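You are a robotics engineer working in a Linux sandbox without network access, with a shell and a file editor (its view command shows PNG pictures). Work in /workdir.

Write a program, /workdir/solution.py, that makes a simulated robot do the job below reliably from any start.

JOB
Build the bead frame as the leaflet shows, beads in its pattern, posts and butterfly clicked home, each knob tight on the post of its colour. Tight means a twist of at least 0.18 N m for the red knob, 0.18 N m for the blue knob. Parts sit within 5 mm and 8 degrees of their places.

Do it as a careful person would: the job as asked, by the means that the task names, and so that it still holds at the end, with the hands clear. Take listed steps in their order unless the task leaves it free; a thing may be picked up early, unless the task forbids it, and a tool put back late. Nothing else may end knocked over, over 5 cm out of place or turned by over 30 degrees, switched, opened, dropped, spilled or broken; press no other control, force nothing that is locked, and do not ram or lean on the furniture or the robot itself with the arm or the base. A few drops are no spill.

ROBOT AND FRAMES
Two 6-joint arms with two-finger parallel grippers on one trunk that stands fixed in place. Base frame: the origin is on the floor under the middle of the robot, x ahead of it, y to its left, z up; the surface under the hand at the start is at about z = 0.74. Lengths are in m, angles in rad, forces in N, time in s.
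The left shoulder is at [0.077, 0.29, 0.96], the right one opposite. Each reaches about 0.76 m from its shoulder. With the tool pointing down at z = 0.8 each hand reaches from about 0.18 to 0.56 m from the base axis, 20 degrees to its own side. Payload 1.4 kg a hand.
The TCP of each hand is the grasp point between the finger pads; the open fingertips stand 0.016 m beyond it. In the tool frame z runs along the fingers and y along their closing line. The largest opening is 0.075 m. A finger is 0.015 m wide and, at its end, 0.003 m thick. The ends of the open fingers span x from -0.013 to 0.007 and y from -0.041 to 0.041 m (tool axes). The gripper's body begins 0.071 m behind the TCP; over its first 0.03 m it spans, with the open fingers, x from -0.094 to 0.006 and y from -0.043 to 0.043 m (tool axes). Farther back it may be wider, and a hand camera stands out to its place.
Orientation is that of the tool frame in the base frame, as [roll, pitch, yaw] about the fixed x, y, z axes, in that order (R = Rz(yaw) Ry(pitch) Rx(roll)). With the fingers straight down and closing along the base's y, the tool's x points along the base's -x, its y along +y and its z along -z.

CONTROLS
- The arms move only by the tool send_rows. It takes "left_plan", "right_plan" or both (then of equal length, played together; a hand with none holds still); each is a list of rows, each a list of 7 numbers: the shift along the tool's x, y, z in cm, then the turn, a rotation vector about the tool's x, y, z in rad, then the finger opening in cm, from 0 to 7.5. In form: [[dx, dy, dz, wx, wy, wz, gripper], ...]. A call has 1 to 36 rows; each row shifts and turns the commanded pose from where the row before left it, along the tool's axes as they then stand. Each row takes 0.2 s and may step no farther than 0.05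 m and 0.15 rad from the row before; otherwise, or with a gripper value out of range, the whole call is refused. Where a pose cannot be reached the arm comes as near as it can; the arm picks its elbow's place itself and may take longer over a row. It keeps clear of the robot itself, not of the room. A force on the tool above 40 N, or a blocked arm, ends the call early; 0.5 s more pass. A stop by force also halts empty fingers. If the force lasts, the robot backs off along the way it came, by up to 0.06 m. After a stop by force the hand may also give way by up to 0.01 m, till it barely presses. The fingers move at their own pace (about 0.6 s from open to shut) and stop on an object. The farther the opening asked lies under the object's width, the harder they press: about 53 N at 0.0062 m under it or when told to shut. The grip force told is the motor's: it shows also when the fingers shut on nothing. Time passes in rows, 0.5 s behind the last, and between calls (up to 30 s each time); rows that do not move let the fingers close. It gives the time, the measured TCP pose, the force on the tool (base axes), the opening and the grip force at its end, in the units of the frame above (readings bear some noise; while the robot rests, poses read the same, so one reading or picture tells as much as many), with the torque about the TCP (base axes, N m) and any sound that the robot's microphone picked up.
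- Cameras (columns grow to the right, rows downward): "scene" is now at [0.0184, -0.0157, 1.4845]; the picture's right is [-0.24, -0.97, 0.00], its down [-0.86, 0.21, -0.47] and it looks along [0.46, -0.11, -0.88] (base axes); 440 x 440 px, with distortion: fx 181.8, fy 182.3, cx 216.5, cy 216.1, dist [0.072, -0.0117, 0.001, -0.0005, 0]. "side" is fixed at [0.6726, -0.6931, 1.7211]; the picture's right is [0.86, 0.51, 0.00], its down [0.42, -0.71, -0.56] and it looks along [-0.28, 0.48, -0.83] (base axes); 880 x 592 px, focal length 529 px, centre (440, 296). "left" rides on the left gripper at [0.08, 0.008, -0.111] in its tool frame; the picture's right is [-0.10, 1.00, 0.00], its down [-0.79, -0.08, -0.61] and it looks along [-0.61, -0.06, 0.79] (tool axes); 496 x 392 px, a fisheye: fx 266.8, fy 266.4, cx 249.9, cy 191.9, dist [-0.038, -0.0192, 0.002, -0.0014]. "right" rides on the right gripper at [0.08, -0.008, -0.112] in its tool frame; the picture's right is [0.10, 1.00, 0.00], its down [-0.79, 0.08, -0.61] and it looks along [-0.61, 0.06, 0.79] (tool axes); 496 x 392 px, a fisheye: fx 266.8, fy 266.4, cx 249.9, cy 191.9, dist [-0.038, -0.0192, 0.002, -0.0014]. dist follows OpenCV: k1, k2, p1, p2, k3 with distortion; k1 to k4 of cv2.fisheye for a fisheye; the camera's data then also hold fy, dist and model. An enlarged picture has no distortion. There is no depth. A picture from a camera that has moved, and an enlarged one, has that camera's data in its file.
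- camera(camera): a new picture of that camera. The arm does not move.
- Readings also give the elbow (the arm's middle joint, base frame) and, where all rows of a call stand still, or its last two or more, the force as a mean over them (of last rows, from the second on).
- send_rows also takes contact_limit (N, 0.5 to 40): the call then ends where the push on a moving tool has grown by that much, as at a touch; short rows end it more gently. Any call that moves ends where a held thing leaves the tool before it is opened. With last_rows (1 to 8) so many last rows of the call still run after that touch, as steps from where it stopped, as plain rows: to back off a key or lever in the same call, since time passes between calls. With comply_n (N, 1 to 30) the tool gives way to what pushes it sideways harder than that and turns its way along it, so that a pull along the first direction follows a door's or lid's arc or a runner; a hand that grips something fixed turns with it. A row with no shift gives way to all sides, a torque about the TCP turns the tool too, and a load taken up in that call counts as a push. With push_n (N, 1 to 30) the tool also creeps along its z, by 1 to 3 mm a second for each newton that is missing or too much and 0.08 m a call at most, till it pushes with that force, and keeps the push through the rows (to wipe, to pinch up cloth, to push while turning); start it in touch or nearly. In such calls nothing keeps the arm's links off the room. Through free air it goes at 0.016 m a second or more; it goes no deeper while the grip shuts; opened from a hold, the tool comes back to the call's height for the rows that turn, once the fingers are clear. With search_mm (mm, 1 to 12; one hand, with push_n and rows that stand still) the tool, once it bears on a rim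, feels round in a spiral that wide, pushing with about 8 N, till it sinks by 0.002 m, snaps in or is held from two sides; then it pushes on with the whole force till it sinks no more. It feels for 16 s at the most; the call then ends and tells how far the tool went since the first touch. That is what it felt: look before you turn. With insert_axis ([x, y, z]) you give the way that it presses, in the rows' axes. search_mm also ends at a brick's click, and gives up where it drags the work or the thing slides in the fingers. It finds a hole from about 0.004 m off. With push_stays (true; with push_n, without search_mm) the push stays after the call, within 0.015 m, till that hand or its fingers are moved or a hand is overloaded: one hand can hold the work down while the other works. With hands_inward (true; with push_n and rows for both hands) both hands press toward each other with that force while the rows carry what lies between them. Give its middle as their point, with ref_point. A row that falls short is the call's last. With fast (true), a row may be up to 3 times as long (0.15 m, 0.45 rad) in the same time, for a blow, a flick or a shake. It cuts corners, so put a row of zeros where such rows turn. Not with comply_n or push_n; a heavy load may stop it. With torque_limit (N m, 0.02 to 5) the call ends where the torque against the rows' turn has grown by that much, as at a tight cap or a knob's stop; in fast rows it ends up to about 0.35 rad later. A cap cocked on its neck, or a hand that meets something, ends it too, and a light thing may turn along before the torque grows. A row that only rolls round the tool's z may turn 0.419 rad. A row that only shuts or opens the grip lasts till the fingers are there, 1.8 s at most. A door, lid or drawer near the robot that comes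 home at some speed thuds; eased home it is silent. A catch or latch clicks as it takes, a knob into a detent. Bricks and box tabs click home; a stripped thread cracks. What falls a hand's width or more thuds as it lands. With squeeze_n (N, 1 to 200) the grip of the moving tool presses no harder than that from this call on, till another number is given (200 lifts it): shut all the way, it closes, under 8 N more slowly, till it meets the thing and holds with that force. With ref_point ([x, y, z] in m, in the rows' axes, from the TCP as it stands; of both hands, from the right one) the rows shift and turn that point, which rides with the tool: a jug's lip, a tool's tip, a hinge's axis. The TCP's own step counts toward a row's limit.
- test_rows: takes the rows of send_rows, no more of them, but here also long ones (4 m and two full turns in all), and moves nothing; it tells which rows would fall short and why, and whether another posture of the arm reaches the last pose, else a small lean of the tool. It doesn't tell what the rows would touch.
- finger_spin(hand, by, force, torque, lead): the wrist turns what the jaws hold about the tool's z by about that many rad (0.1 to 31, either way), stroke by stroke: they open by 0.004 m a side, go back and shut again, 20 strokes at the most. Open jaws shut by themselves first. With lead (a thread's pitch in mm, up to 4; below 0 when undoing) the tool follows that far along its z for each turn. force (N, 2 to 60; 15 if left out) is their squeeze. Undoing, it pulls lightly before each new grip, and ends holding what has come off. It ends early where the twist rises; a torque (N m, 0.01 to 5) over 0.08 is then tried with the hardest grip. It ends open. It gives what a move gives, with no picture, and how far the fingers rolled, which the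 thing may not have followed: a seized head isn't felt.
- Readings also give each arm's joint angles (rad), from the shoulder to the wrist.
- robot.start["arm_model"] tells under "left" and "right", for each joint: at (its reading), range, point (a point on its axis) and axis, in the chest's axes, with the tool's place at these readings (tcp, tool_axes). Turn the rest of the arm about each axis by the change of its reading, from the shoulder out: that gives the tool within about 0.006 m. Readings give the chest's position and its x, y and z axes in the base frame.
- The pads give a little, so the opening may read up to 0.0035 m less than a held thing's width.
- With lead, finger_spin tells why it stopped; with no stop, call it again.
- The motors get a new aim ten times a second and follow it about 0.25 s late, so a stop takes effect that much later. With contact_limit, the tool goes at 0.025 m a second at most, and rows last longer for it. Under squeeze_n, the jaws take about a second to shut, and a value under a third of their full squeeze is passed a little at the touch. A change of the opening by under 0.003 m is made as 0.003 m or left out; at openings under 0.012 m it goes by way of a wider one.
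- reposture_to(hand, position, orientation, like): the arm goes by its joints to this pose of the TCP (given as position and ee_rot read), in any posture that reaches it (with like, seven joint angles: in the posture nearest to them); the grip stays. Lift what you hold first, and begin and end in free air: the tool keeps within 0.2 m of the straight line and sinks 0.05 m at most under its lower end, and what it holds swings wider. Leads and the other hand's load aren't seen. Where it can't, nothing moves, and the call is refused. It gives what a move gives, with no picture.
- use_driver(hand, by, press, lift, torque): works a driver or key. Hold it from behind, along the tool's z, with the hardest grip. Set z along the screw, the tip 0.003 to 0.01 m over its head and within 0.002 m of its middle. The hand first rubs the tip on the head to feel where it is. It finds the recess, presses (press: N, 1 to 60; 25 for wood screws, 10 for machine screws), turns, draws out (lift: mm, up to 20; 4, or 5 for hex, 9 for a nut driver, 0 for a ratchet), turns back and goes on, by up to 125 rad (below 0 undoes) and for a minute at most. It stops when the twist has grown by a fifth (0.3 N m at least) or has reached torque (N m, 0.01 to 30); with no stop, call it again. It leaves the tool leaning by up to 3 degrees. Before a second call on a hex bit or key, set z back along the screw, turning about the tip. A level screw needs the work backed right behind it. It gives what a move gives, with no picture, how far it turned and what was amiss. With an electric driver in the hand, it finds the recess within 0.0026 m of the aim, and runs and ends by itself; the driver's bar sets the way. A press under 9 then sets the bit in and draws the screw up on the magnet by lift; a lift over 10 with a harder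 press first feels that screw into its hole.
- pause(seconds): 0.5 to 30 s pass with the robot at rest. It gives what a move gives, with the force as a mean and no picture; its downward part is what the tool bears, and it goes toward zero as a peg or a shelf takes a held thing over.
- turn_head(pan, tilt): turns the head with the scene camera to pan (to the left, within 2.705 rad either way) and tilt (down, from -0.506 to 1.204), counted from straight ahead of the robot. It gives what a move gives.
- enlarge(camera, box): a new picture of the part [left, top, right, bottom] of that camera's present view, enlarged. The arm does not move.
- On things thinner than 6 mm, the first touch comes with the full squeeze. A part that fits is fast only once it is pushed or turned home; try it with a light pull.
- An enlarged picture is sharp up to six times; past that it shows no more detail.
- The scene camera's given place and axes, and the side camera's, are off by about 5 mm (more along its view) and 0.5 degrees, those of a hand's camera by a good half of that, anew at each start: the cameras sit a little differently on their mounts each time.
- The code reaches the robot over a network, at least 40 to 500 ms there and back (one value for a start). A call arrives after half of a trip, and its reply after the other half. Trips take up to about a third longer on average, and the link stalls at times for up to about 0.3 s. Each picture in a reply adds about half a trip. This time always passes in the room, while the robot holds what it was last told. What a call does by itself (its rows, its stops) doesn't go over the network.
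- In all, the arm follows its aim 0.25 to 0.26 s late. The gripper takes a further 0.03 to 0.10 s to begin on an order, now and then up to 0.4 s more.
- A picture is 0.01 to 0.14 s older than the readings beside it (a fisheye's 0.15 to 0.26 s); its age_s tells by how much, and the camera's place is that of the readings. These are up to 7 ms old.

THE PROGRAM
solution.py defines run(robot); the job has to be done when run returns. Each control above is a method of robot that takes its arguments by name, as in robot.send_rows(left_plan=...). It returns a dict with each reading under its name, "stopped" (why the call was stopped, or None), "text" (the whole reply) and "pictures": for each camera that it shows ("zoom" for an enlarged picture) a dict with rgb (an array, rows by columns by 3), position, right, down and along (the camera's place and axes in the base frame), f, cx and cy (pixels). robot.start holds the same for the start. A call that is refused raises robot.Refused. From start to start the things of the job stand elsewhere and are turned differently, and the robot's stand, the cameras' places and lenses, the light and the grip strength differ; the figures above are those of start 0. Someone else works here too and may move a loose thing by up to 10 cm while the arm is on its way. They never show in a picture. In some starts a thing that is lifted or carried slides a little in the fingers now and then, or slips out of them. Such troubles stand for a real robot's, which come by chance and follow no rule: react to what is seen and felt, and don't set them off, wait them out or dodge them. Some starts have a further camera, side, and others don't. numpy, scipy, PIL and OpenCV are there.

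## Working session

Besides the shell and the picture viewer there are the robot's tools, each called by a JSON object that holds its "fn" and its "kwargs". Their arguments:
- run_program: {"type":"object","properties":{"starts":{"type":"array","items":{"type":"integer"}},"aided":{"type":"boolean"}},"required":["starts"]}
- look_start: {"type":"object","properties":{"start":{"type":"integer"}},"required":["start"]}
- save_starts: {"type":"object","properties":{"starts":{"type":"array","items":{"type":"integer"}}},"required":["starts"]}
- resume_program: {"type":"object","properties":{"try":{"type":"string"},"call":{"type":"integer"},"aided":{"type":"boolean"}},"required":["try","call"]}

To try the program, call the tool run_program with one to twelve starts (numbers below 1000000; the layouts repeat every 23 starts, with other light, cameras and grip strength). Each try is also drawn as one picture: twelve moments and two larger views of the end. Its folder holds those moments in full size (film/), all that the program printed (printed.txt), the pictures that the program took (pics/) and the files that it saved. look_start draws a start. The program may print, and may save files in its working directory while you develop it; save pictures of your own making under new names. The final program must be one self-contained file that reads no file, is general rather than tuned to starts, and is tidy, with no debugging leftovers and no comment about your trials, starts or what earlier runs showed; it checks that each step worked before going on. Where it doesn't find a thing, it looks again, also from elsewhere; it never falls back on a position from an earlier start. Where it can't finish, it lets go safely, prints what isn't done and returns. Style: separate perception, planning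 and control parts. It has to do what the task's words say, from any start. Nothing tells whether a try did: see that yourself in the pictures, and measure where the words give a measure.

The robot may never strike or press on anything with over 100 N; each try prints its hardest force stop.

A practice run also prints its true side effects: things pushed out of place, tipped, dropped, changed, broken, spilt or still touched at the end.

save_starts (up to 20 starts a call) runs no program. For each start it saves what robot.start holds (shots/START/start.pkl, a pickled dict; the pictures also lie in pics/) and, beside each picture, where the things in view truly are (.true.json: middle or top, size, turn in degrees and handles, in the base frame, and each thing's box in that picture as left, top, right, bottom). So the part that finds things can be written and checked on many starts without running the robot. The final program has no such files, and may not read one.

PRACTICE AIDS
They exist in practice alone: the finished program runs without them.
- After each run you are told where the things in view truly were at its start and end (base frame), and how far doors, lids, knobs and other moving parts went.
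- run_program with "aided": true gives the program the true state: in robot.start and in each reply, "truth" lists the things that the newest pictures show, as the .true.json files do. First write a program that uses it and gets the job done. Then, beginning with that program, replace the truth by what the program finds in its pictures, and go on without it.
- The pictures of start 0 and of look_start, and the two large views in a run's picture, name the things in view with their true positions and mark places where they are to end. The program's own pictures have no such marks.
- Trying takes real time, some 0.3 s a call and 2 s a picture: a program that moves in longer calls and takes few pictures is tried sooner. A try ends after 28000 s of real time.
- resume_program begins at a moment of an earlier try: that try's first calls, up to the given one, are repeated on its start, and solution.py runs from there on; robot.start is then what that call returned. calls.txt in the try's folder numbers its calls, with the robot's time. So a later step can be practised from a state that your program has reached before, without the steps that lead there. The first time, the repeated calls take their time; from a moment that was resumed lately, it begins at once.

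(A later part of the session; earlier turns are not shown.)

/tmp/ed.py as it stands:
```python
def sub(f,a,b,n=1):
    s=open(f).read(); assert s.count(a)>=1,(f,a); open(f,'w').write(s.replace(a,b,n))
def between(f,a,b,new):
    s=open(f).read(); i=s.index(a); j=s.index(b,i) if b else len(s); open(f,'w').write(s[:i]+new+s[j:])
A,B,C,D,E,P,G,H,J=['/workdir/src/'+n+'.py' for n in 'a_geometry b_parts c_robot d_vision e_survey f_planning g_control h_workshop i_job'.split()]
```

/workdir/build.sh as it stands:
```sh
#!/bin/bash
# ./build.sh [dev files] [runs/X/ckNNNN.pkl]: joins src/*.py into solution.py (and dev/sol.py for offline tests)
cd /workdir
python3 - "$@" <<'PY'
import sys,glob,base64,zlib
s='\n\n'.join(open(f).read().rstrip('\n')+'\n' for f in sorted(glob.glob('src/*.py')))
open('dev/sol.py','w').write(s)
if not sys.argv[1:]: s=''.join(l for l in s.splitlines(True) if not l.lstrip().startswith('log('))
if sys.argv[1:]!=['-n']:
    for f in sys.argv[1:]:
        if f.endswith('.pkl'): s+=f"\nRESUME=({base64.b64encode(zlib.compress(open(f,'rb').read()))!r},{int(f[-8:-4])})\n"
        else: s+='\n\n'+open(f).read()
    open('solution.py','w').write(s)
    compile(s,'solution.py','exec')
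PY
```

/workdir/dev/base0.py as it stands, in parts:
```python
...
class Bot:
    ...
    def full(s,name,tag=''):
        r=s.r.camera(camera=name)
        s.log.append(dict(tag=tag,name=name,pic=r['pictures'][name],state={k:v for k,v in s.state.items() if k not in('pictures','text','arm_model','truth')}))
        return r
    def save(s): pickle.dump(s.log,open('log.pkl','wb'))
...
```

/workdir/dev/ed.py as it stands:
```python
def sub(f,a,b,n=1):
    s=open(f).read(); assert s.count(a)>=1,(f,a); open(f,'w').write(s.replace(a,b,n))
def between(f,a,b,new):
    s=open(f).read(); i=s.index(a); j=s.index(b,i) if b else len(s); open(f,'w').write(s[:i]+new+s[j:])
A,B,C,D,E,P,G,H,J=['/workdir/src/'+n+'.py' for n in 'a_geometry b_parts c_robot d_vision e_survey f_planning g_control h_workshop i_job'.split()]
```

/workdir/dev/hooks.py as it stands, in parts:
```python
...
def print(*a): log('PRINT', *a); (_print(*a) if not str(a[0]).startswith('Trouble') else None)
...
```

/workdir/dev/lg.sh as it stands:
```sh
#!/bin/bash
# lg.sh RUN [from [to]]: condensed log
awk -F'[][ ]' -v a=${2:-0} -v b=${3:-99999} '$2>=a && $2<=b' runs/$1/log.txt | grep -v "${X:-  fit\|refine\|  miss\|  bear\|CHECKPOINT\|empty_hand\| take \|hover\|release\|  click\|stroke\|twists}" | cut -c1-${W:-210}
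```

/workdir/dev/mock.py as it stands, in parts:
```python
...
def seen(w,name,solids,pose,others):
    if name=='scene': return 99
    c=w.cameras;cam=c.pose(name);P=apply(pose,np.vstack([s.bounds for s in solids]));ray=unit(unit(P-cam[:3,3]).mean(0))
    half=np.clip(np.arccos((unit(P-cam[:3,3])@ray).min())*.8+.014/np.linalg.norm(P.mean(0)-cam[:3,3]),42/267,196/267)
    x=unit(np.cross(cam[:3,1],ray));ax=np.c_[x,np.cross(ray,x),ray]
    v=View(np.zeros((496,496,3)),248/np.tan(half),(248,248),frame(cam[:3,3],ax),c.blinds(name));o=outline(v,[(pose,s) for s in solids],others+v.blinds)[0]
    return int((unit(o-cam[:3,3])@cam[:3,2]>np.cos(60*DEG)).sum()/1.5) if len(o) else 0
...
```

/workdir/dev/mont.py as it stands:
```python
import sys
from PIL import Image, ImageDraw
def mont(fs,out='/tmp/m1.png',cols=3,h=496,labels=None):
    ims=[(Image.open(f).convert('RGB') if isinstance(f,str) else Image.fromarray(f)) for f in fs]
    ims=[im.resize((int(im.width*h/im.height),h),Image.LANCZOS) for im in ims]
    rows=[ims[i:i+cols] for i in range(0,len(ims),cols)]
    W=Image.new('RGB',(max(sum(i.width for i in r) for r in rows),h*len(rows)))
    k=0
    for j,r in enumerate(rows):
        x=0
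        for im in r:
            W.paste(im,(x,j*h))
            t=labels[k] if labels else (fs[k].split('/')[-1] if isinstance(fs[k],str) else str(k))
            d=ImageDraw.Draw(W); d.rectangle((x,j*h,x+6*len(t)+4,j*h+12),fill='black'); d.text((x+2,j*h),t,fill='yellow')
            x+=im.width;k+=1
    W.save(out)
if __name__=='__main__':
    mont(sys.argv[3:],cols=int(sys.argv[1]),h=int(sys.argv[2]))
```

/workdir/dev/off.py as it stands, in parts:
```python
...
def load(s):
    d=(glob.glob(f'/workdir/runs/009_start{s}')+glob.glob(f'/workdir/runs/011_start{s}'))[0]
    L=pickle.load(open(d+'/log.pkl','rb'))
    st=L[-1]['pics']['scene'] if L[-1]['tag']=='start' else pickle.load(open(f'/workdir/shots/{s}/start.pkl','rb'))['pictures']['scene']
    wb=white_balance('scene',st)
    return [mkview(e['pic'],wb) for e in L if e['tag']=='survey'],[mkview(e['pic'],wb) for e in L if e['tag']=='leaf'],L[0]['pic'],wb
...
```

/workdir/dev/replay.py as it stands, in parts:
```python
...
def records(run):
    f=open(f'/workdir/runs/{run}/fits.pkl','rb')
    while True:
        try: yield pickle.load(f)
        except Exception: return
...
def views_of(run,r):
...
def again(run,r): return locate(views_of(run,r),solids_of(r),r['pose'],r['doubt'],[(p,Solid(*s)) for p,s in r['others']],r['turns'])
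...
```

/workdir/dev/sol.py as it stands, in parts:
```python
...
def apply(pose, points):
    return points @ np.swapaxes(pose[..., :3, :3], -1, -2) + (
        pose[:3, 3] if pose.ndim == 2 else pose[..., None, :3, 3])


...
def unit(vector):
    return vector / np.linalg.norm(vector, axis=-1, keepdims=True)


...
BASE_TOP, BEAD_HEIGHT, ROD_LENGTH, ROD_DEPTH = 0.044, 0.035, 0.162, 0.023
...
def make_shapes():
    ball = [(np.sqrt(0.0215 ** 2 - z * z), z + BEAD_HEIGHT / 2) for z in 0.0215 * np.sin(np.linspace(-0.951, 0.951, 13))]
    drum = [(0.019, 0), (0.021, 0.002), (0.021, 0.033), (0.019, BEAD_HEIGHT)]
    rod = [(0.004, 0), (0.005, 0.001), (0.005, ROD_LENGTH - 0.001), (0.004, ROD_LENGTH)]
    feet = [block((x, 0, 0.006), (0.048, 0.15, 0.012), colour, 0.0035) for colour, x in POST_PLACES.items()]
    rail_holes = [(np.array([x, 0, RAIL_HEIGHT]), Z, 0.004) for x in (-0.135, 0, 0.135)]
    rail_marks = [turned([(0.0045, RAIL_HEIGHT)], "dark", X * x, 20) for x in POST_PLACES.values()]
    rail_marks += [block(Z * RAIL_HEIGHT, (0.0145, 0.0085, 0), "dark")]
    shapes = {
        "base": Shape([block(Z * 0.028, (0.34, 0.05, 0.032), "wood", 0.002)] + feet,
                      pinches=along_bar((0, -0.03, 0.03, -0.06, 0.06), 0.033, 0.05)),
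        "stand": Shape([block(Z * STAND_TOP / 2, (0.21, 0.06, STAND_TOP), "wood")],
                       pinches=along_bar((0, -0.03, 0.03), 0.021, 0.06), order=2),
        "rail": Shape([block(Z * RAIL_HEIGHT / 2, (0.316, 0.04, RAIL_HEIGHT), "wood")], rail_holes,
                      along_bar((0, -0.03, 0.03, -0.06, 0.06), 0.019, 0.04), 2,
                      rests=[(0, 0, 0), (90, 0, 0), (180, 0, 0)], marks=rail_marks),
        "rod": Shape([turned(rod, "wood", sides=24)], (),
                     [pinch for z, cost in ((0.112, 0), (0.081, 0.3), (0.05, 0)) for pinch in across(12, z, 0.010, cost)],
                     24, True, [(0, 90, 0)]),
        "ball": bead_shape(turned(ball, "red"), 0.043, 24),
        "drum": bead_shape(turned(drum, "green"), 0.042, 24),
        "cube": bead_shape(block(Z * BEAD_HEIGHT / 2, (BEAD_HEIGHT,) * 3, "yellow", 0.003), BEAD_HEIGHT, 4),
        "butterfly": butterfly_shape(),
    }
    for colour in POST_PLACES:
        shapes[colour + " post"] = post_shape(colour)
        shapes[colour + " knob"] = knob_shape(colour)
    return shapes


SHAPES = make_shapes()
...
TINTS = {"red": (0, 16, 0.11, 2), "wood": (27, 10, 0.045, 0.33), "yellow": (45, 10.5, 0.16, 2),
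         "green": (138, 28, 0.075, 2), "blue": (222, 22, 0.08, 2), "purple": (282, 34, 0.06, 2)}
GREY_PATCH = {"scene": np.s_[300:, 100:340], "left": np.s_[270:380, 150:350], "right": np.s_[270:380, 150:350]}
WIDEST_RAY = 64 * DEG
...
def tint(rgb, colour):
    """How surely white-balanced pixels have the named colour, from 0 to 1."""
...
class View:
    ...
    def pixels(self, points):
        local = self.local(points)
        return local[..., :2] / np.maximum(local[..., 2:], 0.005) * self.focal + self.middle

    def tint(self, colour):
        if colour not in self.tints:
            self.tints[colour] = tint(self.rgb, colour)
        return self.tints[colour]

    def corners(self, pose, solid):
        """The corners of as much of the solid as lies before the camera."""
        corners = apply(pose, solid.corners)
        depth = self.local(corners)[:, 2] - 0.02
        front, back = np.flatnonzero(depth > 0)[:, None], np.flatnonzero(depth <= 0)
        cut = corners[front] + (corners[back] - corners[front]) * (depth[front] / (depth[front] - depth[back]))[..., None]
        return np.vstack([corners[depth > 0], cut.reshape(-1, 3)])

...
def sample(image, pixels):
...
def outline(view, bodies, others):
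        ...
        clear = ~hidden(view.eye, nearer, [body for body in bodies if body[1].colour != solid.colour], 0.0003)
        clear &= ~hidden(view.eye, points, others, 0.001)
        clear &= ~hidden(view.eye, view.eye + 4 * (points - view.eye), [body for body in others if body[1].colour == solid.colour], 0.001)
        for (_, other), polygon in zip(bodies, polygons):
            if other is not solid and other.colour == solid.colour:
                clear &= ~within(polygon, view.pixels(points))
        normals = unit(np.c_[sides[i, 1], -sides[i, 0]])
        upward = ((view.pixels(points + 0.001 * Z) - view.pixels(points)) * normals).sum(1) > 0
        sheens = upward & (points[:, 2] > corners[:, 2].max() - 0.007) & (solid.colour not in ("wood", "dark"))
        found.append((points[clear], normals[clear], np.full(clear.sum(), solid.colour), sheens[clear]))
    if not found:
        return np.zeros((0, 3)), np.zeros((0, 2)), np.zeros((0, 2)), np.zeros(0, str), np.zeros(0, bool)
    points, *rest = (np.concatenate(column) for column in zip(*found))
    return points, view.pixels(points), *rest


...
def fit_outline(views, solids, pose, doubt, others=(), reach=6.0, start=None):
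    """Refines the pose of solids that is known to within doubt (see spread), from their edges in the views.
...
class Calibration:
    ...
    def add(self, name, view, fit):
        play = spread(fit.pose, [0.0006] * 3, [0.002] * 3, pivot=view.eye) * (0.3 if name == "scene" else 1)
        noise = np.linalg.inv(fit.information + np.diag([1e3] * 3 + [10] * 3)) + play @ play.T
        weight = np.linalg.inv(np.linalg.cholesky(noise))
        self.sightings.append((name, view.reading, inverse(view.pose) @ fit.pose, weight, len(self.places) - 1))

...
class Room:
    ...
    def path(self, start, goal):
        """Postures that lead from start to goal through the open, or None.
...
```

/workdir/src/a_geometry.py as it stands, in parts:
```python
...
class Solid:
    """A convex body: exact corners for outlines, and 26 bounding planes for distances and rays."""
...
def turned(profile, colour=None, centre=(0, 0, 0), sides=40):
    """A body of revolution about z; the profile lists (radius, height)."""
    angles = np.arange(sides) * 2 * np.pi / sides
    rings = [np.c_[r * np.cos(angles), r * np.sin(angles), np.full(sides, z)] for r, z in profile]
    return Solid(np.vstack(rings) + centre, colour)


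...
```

```bash
cd /workdir && X=CHECKP W=170 dev/lg.sh 040_start119 590 720 | cut -c1-170
```

```text
[590 770s]   fit rod 1 (-0.1 -0.6 -0.1 | -0.2 -0.6 0.0) sup 0.96 mer 0.94 n 155
[594 774s]   refine base 1 (-0.9 -0.2 -0.5 | -0.0 -0.2 -0.1) sup 0.99 mer 0.99 n 107 z 0.7415
[594 774s]   miss (0.8 1.0 85.3 | 0.1 0.3 0.1)
[597 775s]   refine base 1 (0.1 -0.1 0.0 | -0.0 -0.0 -0.0) sup 0.95 mer 0.96 n 106 z 0.7415
[597 775s]   miss (-0.5 -0.2 79.2 | -0.6 -0.0 0.2)
[598 779s]   bear (5.3 -5.3 67.0 | 0.0 0.0 0.0)
[599 781s]   bear (7.5 -6.1 66.5 | 0.0 0.0 0.0)
[600 798s]   call send_rows left {'push_n': 6, 'search_mm': 6} F [0.7, -2.1, 7.9] w 0.0404 the left tool went since the first touch: [-0.0073, -0.0013, -0.0006]
[601 800s]   bear (1.3 -7.0 65.8 | 0.0 0.0 0.0)
[604 802s]   fit drum 1 (1.1 -0.3 -0.3 | 0.1 0.8 0.0) sup 0.85 mer 0.81 n 118
[604 802s]   fit drum 1 (1.4 -0.4 -0.5 | 0.3 1.2 0.1) sup 0.86 mer 0.83 n 117
[604 802s]   fit drum 1 (1.5 -0.4 -0.5 | 0.3 1.2 0.1) sup 0.86 mer 0.83 n 117
[605 802s]   fit base 1 (3.3 0.1 -0.1 | -0.1 0.1 0.2) sup 0.89 mer 0.87 n 117
[606 802s]   refine base 1 (-1.4 0.1 1.7 | 0.5 -0.3 0.3) sup 0.98 mer 0.99 n 193 z 0.7416
[607 802s]   fit rod 1 (-0.0 0.1 0.0 | 0.0 0.3 -0.0) sup 0.91 mer 0.89 n 85
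[611 806s]   refine base 1 (-1.7 -1.4 0.6 | -0.2 -0.0 -0.2) sup 0.99 mer 0.99 n 126 z 0.7423
[611 806s]   miss (0.3 1.4 76.8 | 1.1 0.6 0.0)
[613 807s]   refine base 1 (-0.3 0.3 -0.2 | -0.0 0.1 -0.1) sup 1.00 mer 1.00 n 119 z 0.7421
[613 807s]   miss (1.2 -1.3 78.9 | 0.1 -0.1 -0.0)
[616 808s]   refine base 1 (0.2 -0.2 0.0 | -0.0 -0.0 -0.0) sup 0.99 mer 0.99 n 121 z 0.7421
[616 808s]   miss (0.0 0.4 76.6 | 0.0 -0.1 0.1)
[617 812s]   bear (4.4 -3.5 66.2 | 0.0 0.0 0.0)
[618 813s]   bear (6.1 -4.0 66.0 | 0.0 0.0 0.0)
[619 830s]   call send_rows left {'push_n': 6, 'search_mm': 6} F [1.1, 0.9, 6.1] w 0.0404 the left tool went since the first touch: [-0.0005, -0.0052, -0.0013]
[620 832s]   bear (5.7 -10.4 64.5 | 0.0 0.0 0.0)
[624 834s]   fit drum 1 (0.6 0.7 -0.2 | 0.2 0.6 0.1) sup 0.82 mer 0.78 n 117
[624 834s]   fit drum 1 (0.9 0.8 -0.2 | 0.3 0.8 0.1) sup 0.81 mer 0.78 n 117
[624 834s]   fit drum 1 (0.9 0.8 -0.2 | 0.3 0.7 0.1) sup 0.84 mer 0.80 n 117
[625 834s]   fit base 1 (3.2 0.7 0.6 | -0.0 0.1 0.1) sup 0.93 mer 0.92 n 117
[626 834s]   refine base 1 (-0.5 2.1 0.3 | -0.5 0.1 -0.3) sup 0.96 mer 0.96 n 136 z 0.7409
[627 834s]   fit rod 1 (-0.2 -0.4 -0.0 | 1.8 -0.6 0.0) sup 0.89 mer 0.88 n 81
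[631 838s]   refine base 1 (-1.5 -1.1 1.0 | 0.3 -0.1 0.1) sup 0.97 mer 0.97 n 111 z 0.7419
[631 838s]   miss (0.1 -0.3 77.3 | 0.1 1.1 -0.7)
[633 839s]   refine base 1 (-1.2 -1.0 -0.2 | 0.0 0.1 -0.1) sup 0.99 mer 0.99 n 91 z 0.7417
[633 839s]   miss (2.0 -0.5 80.7 | -0.1 0.3 0.1)
[636 840s]   refine base 1 (0.1 0.1 -0.4 | 0.0 -0.0 -0.0) sup 0.99 mer 0.99 n 105 z 0.7413
[636 840s]   miss (-0.8 -0.5 78.6 | 0.1 0.4 0.1)
[637 844s]   bear (4.2 -2.8 66.8 | 0.0 0.0 0.0)
[638 846s]   bear (5.5 -3.3 66.2 | 0.0 0.0 0.0)
[639 863s]   call send_rows left {'push_n': 6, 'search_mm': 6} F [-1.5, 6.2, 7.2] w 0.0404 the left tool went since the first touch: [-0.0015, -0.0065, -0.0008]
[640 865s]   bear (3.8 -10.2 65.1 | 0.0 0.0 0.0)
[644 867s]   fit drum 1 (1.0 0.2 0.0 | -0.2 -0.4 0.0) sup 0.81 mer 0.78 n 117
[644 867s]   fit drum 1 (1.4 -0.0 0.2 | -0.3 -1.1 -0.0) sup 0.80 mer 0.77 n 116
[644 867s]   fit drum 1 (1.5 -0.0 0.2 | -0.3 -1.2 0.0) sup 0.79 mer 0.76 n 116
[645 867s]   fit base 1 (3.1 -0.0 0.7 | 0.0 0.1 0.4) sup 0.93 mer 0.91 n 120
[646 867s]   refine base 1 (-1.5 1.1 1.8 | 0.2 -0.3 0.2) sup 0.99 mer 0.99 n 150 z 0.7424
[647 867s]   fit rod 1 (-0.1 -0.1 -0.0 | 0.9 0.3 0.0) sup 0.89 mer 0.88 n 89
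[651 871s]   refine base 1 (-0.2 -0.4 -0.5 | -0.4 0.2 -0.4) sup 0.96 mer 0.97 n 124 z 0.7419
[651 871s]   miss (-1.5 0.4 78.4 | 0.7 1.0 -0.1)
[654 872s]   refine base 1 (0.2 -0.1 0.1 | -0.1 -0.0 0.0) sup 0.95 mer 0.95 n 117 z 0.7420
[654 872s]   miss (-1.1 0.1 78.9 | 0.5 0.5 0.2)
[655 875s]   bear (4.0 -3.1 66.5 | 0.0 0.0 0.0)
[656 877s]   bear (5.7 -3.9 65.9 | 0.0 0.0 0.0)
[657 894s]   call send_rows left {'push_n': 6, 'search_mm': 6} F [0.1, 3.0, 7.6] w 0.0404 the left tool went since the first touch: [-0.0007, -0.0057, -0.0011]
[658 896s]   bear (5.3 -10.0 65.0 | 0.0 0.0 0.0)
[662 898s]   fit drum 1 (0.8 -0.0 -0.3 | -0.1 0.2 0.0) sup 0.86 mer 0.83 n 117
[662 898s]   fit drum 1 (1.0 -0.1 -0.3 | -0.1 0.2 0.1) sup 0.86 mer 0.83 n 117
[662 898s]   fit drum 1 (1.0 -0.1 -0.3 | -0.1 0.3 0.0) sup 0.87 mer 0.84 n 117
[663 898s]   fit base 1 (1.9 -1.2 0.6 | -0.0 0.1 0.1) sup 0.95 mer 0.94 n 120
[664 898s]   refine base 1 (-1.2 0.5 1.5 | 0.3 -0.3 0.2) sup 0.98 mer 0.97 n 184 z 0.7421
[665 900s] PRINT Trouble: the drum does not go over the rod.
[665 900s] recover
[666 902s] look_again
[675 905s]   fit base 1 (2.0 -1.2 0.0 | 0.0 0.0 -0.5) sup 0.64 mer 0.66 n 449
[675 905s]   fit base 1 (2.1 -1.2 -0.0 | 0.0 0.0 -0.5) sup 0.64 mer 0.66 n 449
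[675 905s]   fit base 1 (2.1 -1.2 -0.0 | 0.0 0.0 -12.5) sup 0.64 mer 0.66 n 449
[675 905s]   fit base 1 (2.1 -1.2 -0.0 | 0.0 0.0 11.5) sup 0.64 mer 0.66 n 449
[675 905s]   fit base 1 (1.5 -2.8 0.2 | -0.0 0.0 -3.8) sup 0.20 mer 0.18 n 446
[675 905s]   fit base 1 (1.6 -2.9 0.1 | -0.0 0.0 1.1) sup 0.19 mer 0.17 n 440
[675 905s]   fit base 1 (1.8 -2.8 -0.1 | 0.0 0.0 -0.0) sup 0.16 mer 0.15 n 431
[675 905s]   fit base 1 (1.6 -2.8 0.1 | 0.0 0.0 -1.7) sup 0.18 mer 0.17 n 428
[675 905s]   fit base 1 (0.4 -0.1 -0.0 | 0.0 0.0 0.1) sup 0.64 mer 0.66 n 449
[675 905s]   fit base 1 (0.4 -1.1 -0.0 | 0.0 0.0 0.1) sup 0.54 mer 0.55 n 448
[675 905s]   fit base 1 (0.3 -43.1 0.0 | -0.0 -0.0 0.0) sup 0.15 mer 0.14 n 443
[675 905s]   fit base 1 (0.3 -44.0 0.2 | 0.0 0.0 0.0) sup 0.23 mer 0.22 n 440
[675 905s]   fit base 1 (0.4 46.5 0.1 | 0.0 -0.0 0.1) sup 0.17 mer 0.17 n 420
[675 905s]   fit base 1 (0.3 45.8 0.3 | -0.0 0.1 0.0) sup 0.28 mer 0.27 n 422
[675 905s]   gone [] new [] missing [] base [ 0.3304 -0.0092] 90.1
[675 905s] BUILD 10 drum
[677 905s]   fit drum 1 (-4.5 -0.9 3.1 | 0.3 -0.4 -0.0) sup 0.90 mer 0.87 n 135
[677 905s] hover left drum
[680 918s]   fit drum 1 (5.1 -1.5 1.0 | -0.1 -0.6 -0.0) sup 0.77 mer 0.75 n 111
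[680 918s]   fit drum 1 (6.6 -2.1 1.0 | -0.1 -0.9 -0.0) sup 0.76 mer 0.74 n 106
[680 918s]   fit drum 1 (6.8 -2.1 1.0 | -0.1 -0.7 -0.0) sup 0.77 mer 0.75 n 105
[681 918s]   fit base 1 (-1.4 -0.0 -0.2 | -0.0 0.3 0.2) sup 0.84 mer 0.81 n 83
[682 918s]   refine base 1 (-1.8 1.9 2.0 | -0.2 -0.1 0.0) sup 1.00 mer 1.00 n 103 z 0.7418
[683 918s]   fit rod 1 (-0.3 -0.3 0.2 | 1.7 0.7 0.0) sup 0.91 mer 0.89 n 146
[687 921s]   refine base 1 (-0.5 -0.2 -0.3 | 0.0 -0.1 -0.2) sup 0.93 mer 0.94 n 113 z 0.7416
[687 921s]   miss (-1.4 0.8 83.7 | -0.1 0.6 0.2)
[689 922s]   refine base 1 (-0.5 -0.2 -0.2 | -0.0 -0.0 -0.1) sup 1.00 mer 1.00 n 114 z 0.7414
[689 922s]   miss (-0.3 0.4 79.1 | 0.2 0.5 0.4)
[690 926s]   bear (7.0 -4.8 66.4 | 0.0 0.0 0.0)
[691 928s]   bear (7.8 -5.2 66.6 | 0.0 0.0 0.0)
[692 935s]   call send_rows left {'push_n': 6, 'search_mm': 6} F [-0.1, 0.3, 1.1] w 0.0404 the left tool went since the first touch: [-0.0026, 0.0018, -0.0664] / stopped 
[693 936s]   bear (7.5 -2.8 -0.2 | 0.0 0.0 0.0)
[694 937s]   release (2.6 -2.9 0.8 | 0.0 0.0 0.0) 0.0
[698 940s]   fit base 1 (1.7 -1.6 0.8 | -0.1 0.1 0.1) sup 0.93 mer 0.92 n 113
[699 940s]   refine base 1 (-0.8 2.6 0.5 | -0.5 0.3 -0.4) sup 0.93 mer 0.94 n 136 z 0.7414
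[700 940s]   fit drum 1 (2.6 -4.7 -1.5 | 0.4 0.3 -0.5) sup 0.61 mer 0.63 n 126
[700 940s]   fit drum 1 (2.7 -4.6 -1.5 | 0.9 0.6 -6.1) sup 0.63 mer 0.65 n 127
[700 940s] RESULT drum (2.7 -4.8 -1.5 | 0.0 0.0 0.0)
[700 940s] BUILD 11 ball
[700 940s] empty_hand
[700 940s]   plan right ball [ 0.44  -0.337  0.761] slant 20 cost 1.2 to [0.328 0.058 0.855]
[700 940s] take right
[705 953s]   fit ball 1 (2.6 -3.1 1.1 | -0.0 -0.0 0.1) sup 0.98 mer 0.98 n 144
[707 955s]   fit ball 1 (0.1 -1.8 1.8 | 0.0 0.0 0.4) sup 0.99 mer 0.99 n 145
[713 961s] hover right ball
[716 967s]   fit ball 1 (0.2 -2.6 0.2 | 0.2 0.0 0.0) sup 0.99 mer 0.99 n 129
[717 967s]   fit base 1 (0.9 0.2 -1.6 | -0.2 0.4 0.4) sup 0.98 mer 0.99 n 146
[718 967s]   fit rod 1 (-0.0 0.0 0.0 | 0.1 0.2 0.0) sup 1.00 mer 1.00 n 24
```

```bash
cd /workdir/dev && ls ../runs/040_start119/*drum*.jpg | tr '\n' ' ' | sed 's#../runs/040_start119/##g'; PYTHONPATH=.:$PYTHONPATH python3 mont.py 3 400 ../runs/040_start119/f0604_drum.jpg ../runs/040_start119/f0644_drum.jpg ../runs/040_start119/f0677_drum.jpg ../runs/040_start119/f0680_drum.jpg ../runs/040_start119/f0700_drum.jpg $(ls ../runs/040_start119/f05[78]*_drum.jpg | head -1); sed -n '/^\[59[4-9]\]/p;/^\[60[0-1]\]/p' ../runs/040_start119/trace.txt
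```

```text
f0421_drum.jpg f0423_drum.jpg f0431_drum.jpg f0449_drum.jpg f0452_drum.jpg f0454_drum.jpg f0462_drum.jpg f0478_drum.jpg f0575_drum.jpg f0578_drum.jpg f0587_drum.jpg f0604_drum.jpg f0624_drum.jpg f0644_drum.jpg f0662_drum.jpg f0677_drum.jpg f0680_drum.jpg f0700_drum.jpg [595] left at [ 0.3162 -0.005   0.9638] read-cmd (-0.8 1.0 1.7 | 0.0 0.1 -0.3) trim (0.3 -1.1 -1.6 | -0.6 -0.2 0.3) F [-1.4, 5.6, -2.1] M [-0.05, 0.03, -0.1] w 0.0406  
[598] left at [ 0.3211 -0.0098  0.9513] read-cmd (4.1 -3.8 -10.8 | -1.7 -1.6 0.7) trim (0.6 -1.0 -1.7 | -0.1 -0.2 0.3) F [-0.6, 0.8, 5.8] M [0.02, 0.01, -0.08] w 0.0406 PUSH 
[599] left at [ 0.323  -0.0104  0.9506] read-cmd (6.1 -4.2 -0.7 | -2.3 -2.3 0.9) trim (0.6 -1.0 0.0 | -0.1 -0.2 0.3) F [-0.1, 0.8, 6.4] M [0.05, 0.02, -0.06] w 0.0406 PUSH 
[600] left at [ 0.316  -0.0111  0.9495] read-cmd (-0.9 -4.9 -1.1 | -3.7 -4.3 2.0) trim (0.6 -1.0 0.0 | -0.1 -0.2 0.3) F [0.7, -2.1, 7.9] M [0.07, -0.13, 0.03] w 0.0404 PUSH 
[601] left at [ 0.3159 -0.011   0.9495] read-cmd (-0.1 0.1 0.0 | 0.0 0.0 0.0) trim (0.0 0.0 0.0 | 0.0 0.0 0.0) F [-0.1, -1.3, 7.5] M [0.08, -0.13, 0.05] w 0.0404 PUSH 
```

View /tmp/m1.png

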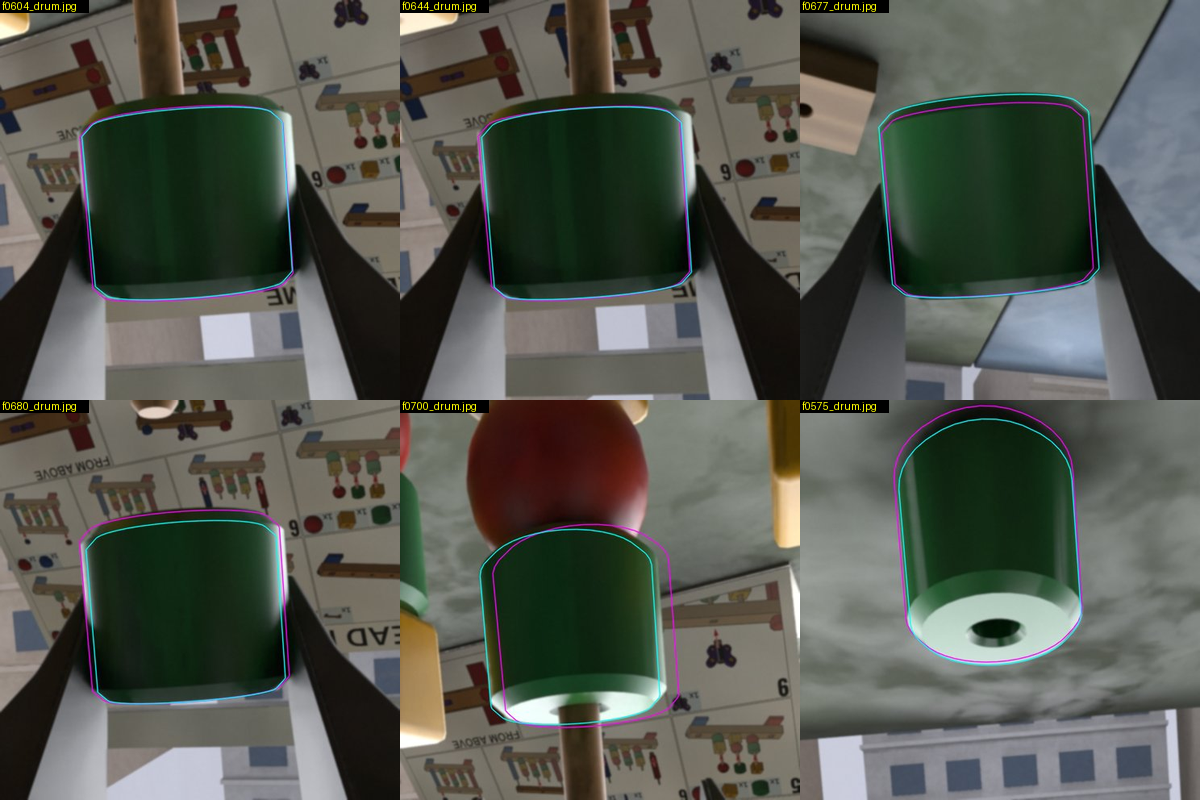

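```bash
cd /workdir/dev && cat > t32.py <<'E'
from replay import *
import collections
st=collections.defaultdict(list)
for d in sorted(glob.glob('/workdir/runs/040_*')):
    run=os.path.basename(d);best={}
    for r in records(run):
        key=(r['views'][0][0],r['kind'])
        if key not in best or r['merit']>best[key]['merit']: best[key]=r
    for (c,k),r in best.items():
        if run[9:] in('116','127','130') and c>1000 or run[9:]=='116' and c>560: continue
        st[k].append((round(r['merit'],2),run[9:],c))
for k,v in st.items():
    m=np.array([x[0] for x in v]);print(k,len(v),np.percentile(m,[5,25,50,75]).round(2),[x for x in sorted(v) if x[0]<.8][:14])
E
OMP_NUM_THREADS=1 PYTHONPATH=.:$PYTHONPATH python3 t32.py 2>&1 | sed 's/np.float64//g' | cut -c1-420
```

```text
cube 133 [0.98 1.   1.   1.  ] []
drum 147 [0.73 0.87 0.96 1.  ] [((0.07), '126', 150), ((0.55), '132', 837), ((0.58), '119', 449), ((0.6), '127', 450), ((0.63), '126', 742), ((0.65), '119', 700), ((0.72), '119', 478), ((0.72), '120', 629), ((0.75), '119', 680), ((0.75), '120', 494), ((0.75), '127', 140), ((0.77), '119', 587), ((0.78), '119', 644), ((0.78), '130', 591)]
base 315 [0.84 0.9  0.96 0.99] [((0.06), '124', 839), ((0.69), '130', 856), ((0.77), '132', 1146), ((0.78), '119', 346), ((0.78), '124', 804)]
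rod 206 [0.   0.9  0.99 1.  ] [(0.0, '116', 365), (0.0, '116', 400), (0.0, '116', 437), (0.0, '119', 434), (0.0, '120', 369), (0.0, '120', 443), (0.0, '120', 511), (0.0, '120', 541), (0.0, '124', 445), (0.0, '124', 516), (0.0, '124', 642), (0.0, '126', 448), (0.0, '126', 485), (0.0, '126', 521)]
stand 43 [0.74 0.83 0.89 0.94] [((0.69), '119', 749), ((0.71), '132', 884), ((0.74), '124', 741), ((0.79), '124', 798), ((0.79), '127', 686), ((0.79), '130', 793)]
ball 124 [0.89 0.99 1.   1.  ] []
red post 47 [0.5  0.98 0.99 1.  ] [(0.0, '119', 786), (0.0, '119', 792), ((0.33), '132', 901)]
blue post 40 [0.82 0.94 1.   1.  ] [((0.52), '124', 907)]
rail 56 [0.9  0.97 0.99 1.  ] []
red knob 87 [0.73 0.96 0.98 0.99] [((0.71), '120', 846), ((0.71), '120', 864), ((0.71), '126', 998), ((0.72), '120', 844), ((0.73), '126', 980), ((0.73), '126', 989), ((0.74), '132', 1119), ((0.76), '126', 978), ((0.76), '126', 1012), ((0.77), '132', 1111)]
blue knob 69 [0.88 0.95 0.96 0.98] [(0.0, '132', 1359), ((0.76), '120', 1384)]
butterfly 24 [0.88 0.91 0.93 0.96] []
```

```bash
cd /workdir/dev && R=../runs/040_start; PYTHONPATH=.:$PYTHONPATH python3 mont.py 4 300 ${R}132/f0837_drum.jpg ${R}119/f0449_drum.jpg ${R}127/f0450_drum.jpg ${R}126/f0742_drum.jpg ${R}119/f0478_drum.jpg ${R}120/f0629_drum.jpg ${R}120/f0494_drum.jpg ${R}130/f0591_drum.jpg ${R}127/f0140_drum.jpg ${R}120/f0846_redknob.jpg ${R}126/f0998_redknob.jpg ${R}132/f1119_redknob.jpg
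```

```text
(no output)
```

View /tmp/m1.png

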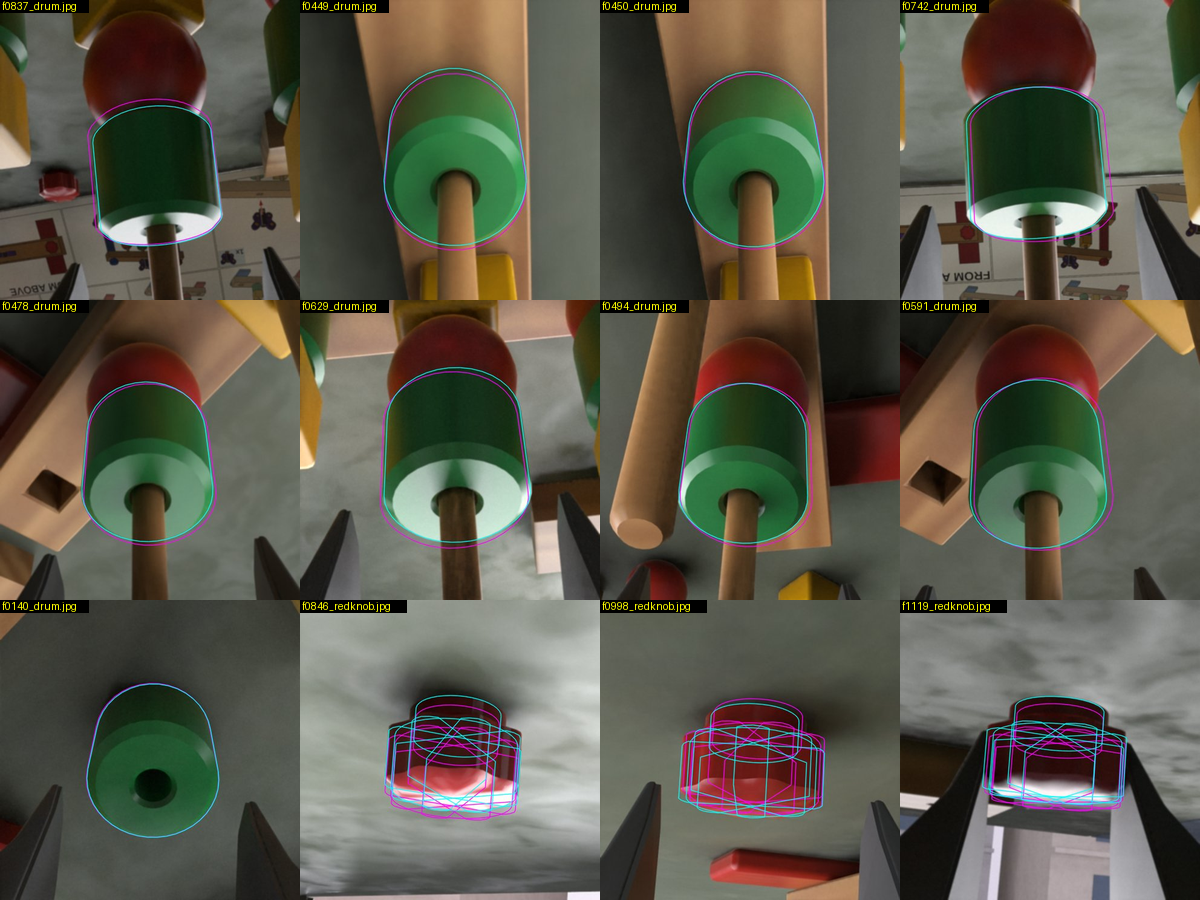

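```bash
cd /workdir/dev && cat > t33.py <<'E'
from replay import *
recs=[]
for d in sorted(glob.glob('/workdir/runs/040_*')):
    run=os.path.basename(d);best={}
    for r in records(run):
        if r['kind']!='drum' or run[9:]=='116': continue
        key=r['views'][0][0]
        if key not in best or r['merit']>best[key]['merit']: best[key]=r
    recs+=[(run,r) for r in best.values() if r['merit']>.5]
recs=recs[::3]
V=[views_of(run,r) for run,r in recs]
def test(R,cr,cz,H=.035):
    s=[turned([(R-cr,0),(R,cz),(R,H-cz),(R-cr,H)],'green')]
    fs=[fit_outline(v,s,r['pose'],r['doubt'],[(p,Solid(*x)) for p,x in r['others']],8.,r['fit']) for v,(run,r) in zip(V,recs)]
    m=np.array([f.merit for f in fs]);print(R,cr,cz,m.mean().round(3),np.percentile(m,[5,25,50]).round(2),flush=True)
for R,cr,cz in [(.021,.002,.002),(.021,.003,.003),(.021,.004,.004),(.021,.004,.003),(.021,.003,.002),(.021,.004,.002),(.021,.003,.004),(.0205,.003,.003),(.0215,.003,.003),(.0215,.004,.004)]: test(R,cr,cz)
E
grep -n "def turned" -A8 ../src/a_geometry.py; OMP_NUM_THREADS=1 PYTHONPATH=.:$PYTHONPATH python3 t33.py
```

```text
128:def turned(profile, colour=None, centre=(0, 0, 0), sides=40):
129-    """A body of revolution about z; the profile lists (radius, height)."""
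130-    angles = np.arange(sides) * 2 * np.pi / sides
131-    rings = [np.c_[r * np.cos(angles), r * np.sin(angles), np.full(sides, z)] for r, z in profile]
132-    return Solid(np.vstack(rings) + centre, colour)
133-
134-
135-def skin(solids, spacing):
136-    """Points on the surface of the solids, about one for each cell of the given size."""
0.021 0.002 0.002 0.909 [0.75 0.87 0.93]
0.021 0.003 0.003 0.901 [0.62 0.86 0.94]
0.021 0.004 0.004 0.852 [0.61 0.81 0.87]
0.021 0.004 0.003 0.895 [0.62 0.86 0.94]
0.021 0.003 0.002 0.907 [0.75 0.88 0.93]
0.021 0.004 0.002 0.897 [0.73 0.82 0.93]
0.021 0.003 0.004 0.88 [0.61 0.82 0.92]
0.0205 0.003 0.003 0.899 [0.62 0.86 0.95]
0.0215 0.003 0.003 0.912 [0.75 0.86 0.93]
0.0215 0.004 0.004 0.809 [0.61 0.74 0.81]
```

```bash
cd /workdir/dev && cat > t34.py <<'E'
from replay import *
ims=[]
for run,call in (('040_start127',140),('040_start119',449),('040_start119',575)):
    r=[r for r in records(run) if r['views'][0][0]==call][-1];v=views_of(run,r)[0]
    im=np.ascontiguousarray(np.clip(v.rgb*1.3,0,255).astype(np.uint8));im=cv2.resize(im,None,fx=2,fy=2,interpolation=cv2.INTER_CUBIC)
    a=np.linspace(0,2*np.pi,24,endpoint=False)
    for rad,z,col in ((.018,.035,(255,0,0)),(.021,.032,(255,255,0)),(.0055,.035,(0,255,255)),(.007,.035,(255,0,255)),(.021,.003,(255,255,0))):
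        for p in v.pixels(apply(r['fit'],np.c_[rad*np.cos(a),rad*np.sin(a),np.full(24,z if r['fit'][2,2]>0 else .035-z)])): cv2.circle(im,(int(p[0]*2+1),int(p[1]*2+1)),2,col,-1)
    ims.append(im[150:850,220:770])
Image.fromarray(np.hstack(ims)).save('/tmp/m1.png')
E
OMP_NUM_THREADS=1 PYTHONPATH=.:$PYTHONPATH python3 t34.py
```

```text
(no output)
```

View /tmp/m1.png

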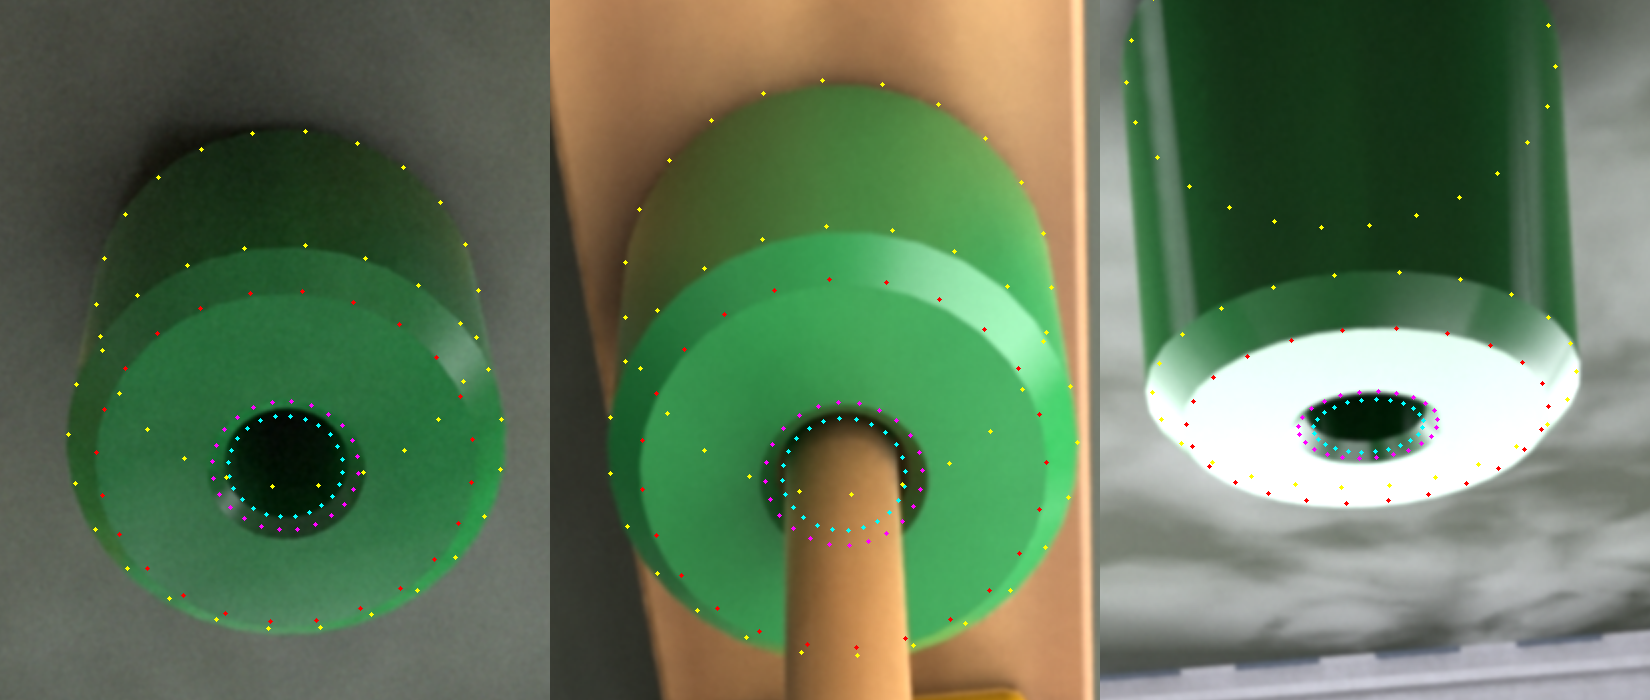

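```bash
cd /workdir/dev && cat > t35.py <<'E'
"""t35.py TAG kinds: replays fits of run 040, stores results"""
from replay import *
out={}
for d in sorted(glob.glob('/workdir/runs/040_*')):
    run=os.path.basename(d);seen=set()
    for r in records(run):
        c=r['views'][0][0]
        if not any(k in r['kind'] for k in sys.argv[2:]) or (c,r['kind']) in seen: continue
        if run[9:] in('127','130') and c>1000 or run[9:]=='116' and c>560 or r['merit']<.3: continue
        seen.add((c,r['kind']));f=again(run,r);ce=SHAPES[r['kind']].centre
        e=apply(f.pose,ce)-apply(r['pose'],ce);s=unit(apply(r['pose'],ce)-r['views'][0][3][:3,3])
        out[run[9:],c,r['kind']]=(f.merit,e@s*1000,np.linalg.norm(e-s*(e@s))*1000,f.pose)
pickle.dump(out,open(f'/tmp/rep_{sys.argv[1]}.pkl','wb'))
for k in sorted({k[2] for k in out}):
    a=np.array([v[:3] for kk,v in out.items() if kk[2]==k]);print(k,len(a),'merit',np.percentile(a[:,0],[5,25,50]).round(2),'along',np.percentile(a[:,1],[2,10,50,90,98]).round(1),'across',np.percentile(a[:,2],[50,90]).round(1))
E
cd .. && ./build.sh -n && cd dev && time OMP_NUM_THREADS=1 PYTHONPATH=.:$PYTHONPATH python3 t35.py old drum ball knob
python3 - <<'E'
from ed import *
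sub(B,"drum = [(0.019, 0), (0.021, 0.002), (0.021, 0.033), (0.019, BEAD_HEIGHT)]","drum = [(0.018, 0), (0.021, 0.003), (0.021, 0.032), (0.018, BEAD_HEIGHT)]")
E
cd .. && ./build.sh -n && cd dev && OMP_NUM_THREADS=1 PYTHONPATH=.:$PYTHONPATH python3 t35.py ch drum
```

```text
ball 124 merit [0.89 0.99 1.  ] along [-1.7 -1.2  0.2  1.3  2. ] across [1.1 2.4]
blue knob 68 merit [0.9  0.95 0.96] along [-2.3 -0.9  0.3  1.1  1.8] across [0.9 2.3]
drum 146 merit [0.74 0.87 0.96] along [-3.2 -1.   1.   3.9  5.3] across [1.2 2.8]
red knob 87 merit [0.71 0.96 0.98] along [-2.7 -1.8 -0.1  1.2  2. ] across [1.4 3. ]
drum 146 merit [0.67 0.84 0.97] along [-5.6 -3.4 -0.6  0.8  3.9] across [1.1 2.8]
real	1m31.090s
user	1m18.480s
sys	0m3.606s
```

```bash
cd /workdir/dev && cat > t36.py <<'E'
from sol import *
import pickle,sys
for tag in sys.argv[1:]:
    out=pickle.load(open(f'/tmp/rep_{tag}.pkl','rb'))
    for k in sorted({k[2] for k in out}):
      for name,lo,hi in (('table',0,.775),('seat',.79,.88),('held',.9,2)):
        a=np.array([v[:3] for kk,v in out.items() if kk[2]==k and lo<apply(v[3],SHAPES[k].centre)[2]<hi])
        if len(a): print(tag,k,name,len(a),'merit',np.percentile(a[:,0],[5,25,50]).round(2),'along',np.percentile(a[:,1],[0,10,50,90,100]).round(1),'across',np.percentile(a[:,2],[50,90]).round(1))
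E
PYTHONPATH=.:$PYTHONPATH python3 t36.py old ch | grep drum
python3 - <<'E'
from ed import *
sub(D,'''        sheens = upward & (points[:, 2] > corners[:, 2].max() - 0.007) & (solid.colour not in ("wood", "dark"))
''','''        sheens = upward & (points[:, 2] > corners[:, 2].max() - 0.007)
        if solid.colour in LACQUERS:
            inner = view.pixels(points) - normals * 0.004 * view.focal / depth.mean()
            sheens |= tint(sample(view.rgb, inner), solid.colour) > 0.5
        sheens &= solid.colour in LACQUERS
''')
sub(D,'GREY_PATCH = {','LACQUERS = set(TINTS) - {"wood"}\nGREY_PATCH = {')
E
cd .. && ./build.sh -n && cd dev && OMP_NUM_THREADS=1 PYTHONPATH=.:$PYTHONPATH python3 t35.py sh drum ball knob >/dev/null;  PYTHONPATH=.:$PYTHONPATH python3 t36.py old | grep -v drum; PYTHONPATH=.:$PYTHONPATH python3 t36.py sh
```

```text
old drum table 72 merit [0.88 0.96 0.99] along [-1.9 -0.7  1.5  3.7  4.8] across [1.3 3.2]
old drum seat 25 merit [0.55 0.72 0.85] along [-1.   0.   1.4  4.1  6. ] across [1.4 3.1]
old drum held 43 merit [0.78 0.84 0.88] along [-6.3 -2.2  0.4  3.8  6.9] across [0.9 2.3]
ch drum table 72 merit [0.87 0.96 0.99] along [-5.1 -2.6 -0.7  0.8  3.1] across [1.3 3.1]
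ch drum seat 26 merit [0.51 0.61 0.83] along [-3.7 -1.9 -0.2  1.   2.3] across [1.3 2.7]
ch drum held 43 merit [0.73 0.8  0.84] along [-7.2 -4.7 -0.7  2.9  6.1] across [0.9 2.2]
old ball table 70 merit [0.96 1.   1.  ] along [-2.6 -1.1  0.3  1.3  2. ] across [1.1 2.7]
old ball seat 26 merit [0.88 0.94 0.99] along [-1.2 -0.3  0.8  1.6  2.4] across [1.2 2.2]
old ball held 23 merit [0.91 0.97 0.99] along [-2.2 -1.6 -0.6  0.6  7. ] across [0.8 1.7]
old blue knob table 17 merit [0.91 0.96 0.97] along [-3.4 -1.7 -0.2  0.9  1.7] across [1.  2.2]
old blue knob held 48 merit [0.9  0.95 0.96] along [-1.4 -0.7  0.4  1.1  2.2] across [0.8 2.3]
old red knob table 22 merit [0.7  0.75 0.96] along [-3.3 -1.9 -0.4  1.2  2.2] across [1.8 4.4]
old red knob held 62 merit [0.95 0.97 0.98] along [-2.8 -1.7 -0.   1.1  2. ] across [1.2 2.6]
sh ball table 70 merit [0.98 1.   1.  ] along [-2.6 -1.1  0.2  1.3  2. ] across [1.1 2.7]
sh ball seat 26 merit [0.98 1.   1.  ] along [-1.2 -0.4  0.3  1.6  2.4] across [1.2 2.3]
sh ball held 23 merit [0.98 0.99 1.  ] along [-2.2 -1.6 -0.6  0.6  7. ] across [0.8 1.7]
sh blue knob table 17 merit [0.94 0.96 0.97] along [-3.4 -1.7 -0.2  0.9  1.7] across [1.  2.2]
sh blue knob held 48 merit [0.96 0.98 0.99] along [-1.4 -0.7  0.4  1.1  2.2] across [0.8 2.3]
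sh drum table 72 merit [0.92 0.98 0.99] along [-5.1 -2.6 -0.7  0.8  2.5] across [1.3 3.1]
sh drum seat 26 merit [0.6  0.73 0.91] along [-3.7 -1.9 -0.2  1.   2.3] across [1.3 2.7]
sh drum held 43 merit [0.88 0.98 0.99] along [-7.6 -7.  -3.3 -0.5  3. ] across [1.1 2.2]
sh red knob table 22 merit [0.72 0.79 0.96] along [-3.3 -1.9 -0.3  2.1  2.5] across [1.8 4.4]
sh red knob held 62 merit [0.95 0.97 0.98] along [-2.8 -1.7 -0.   1.1  2. ] across [1.2 2.6]
```

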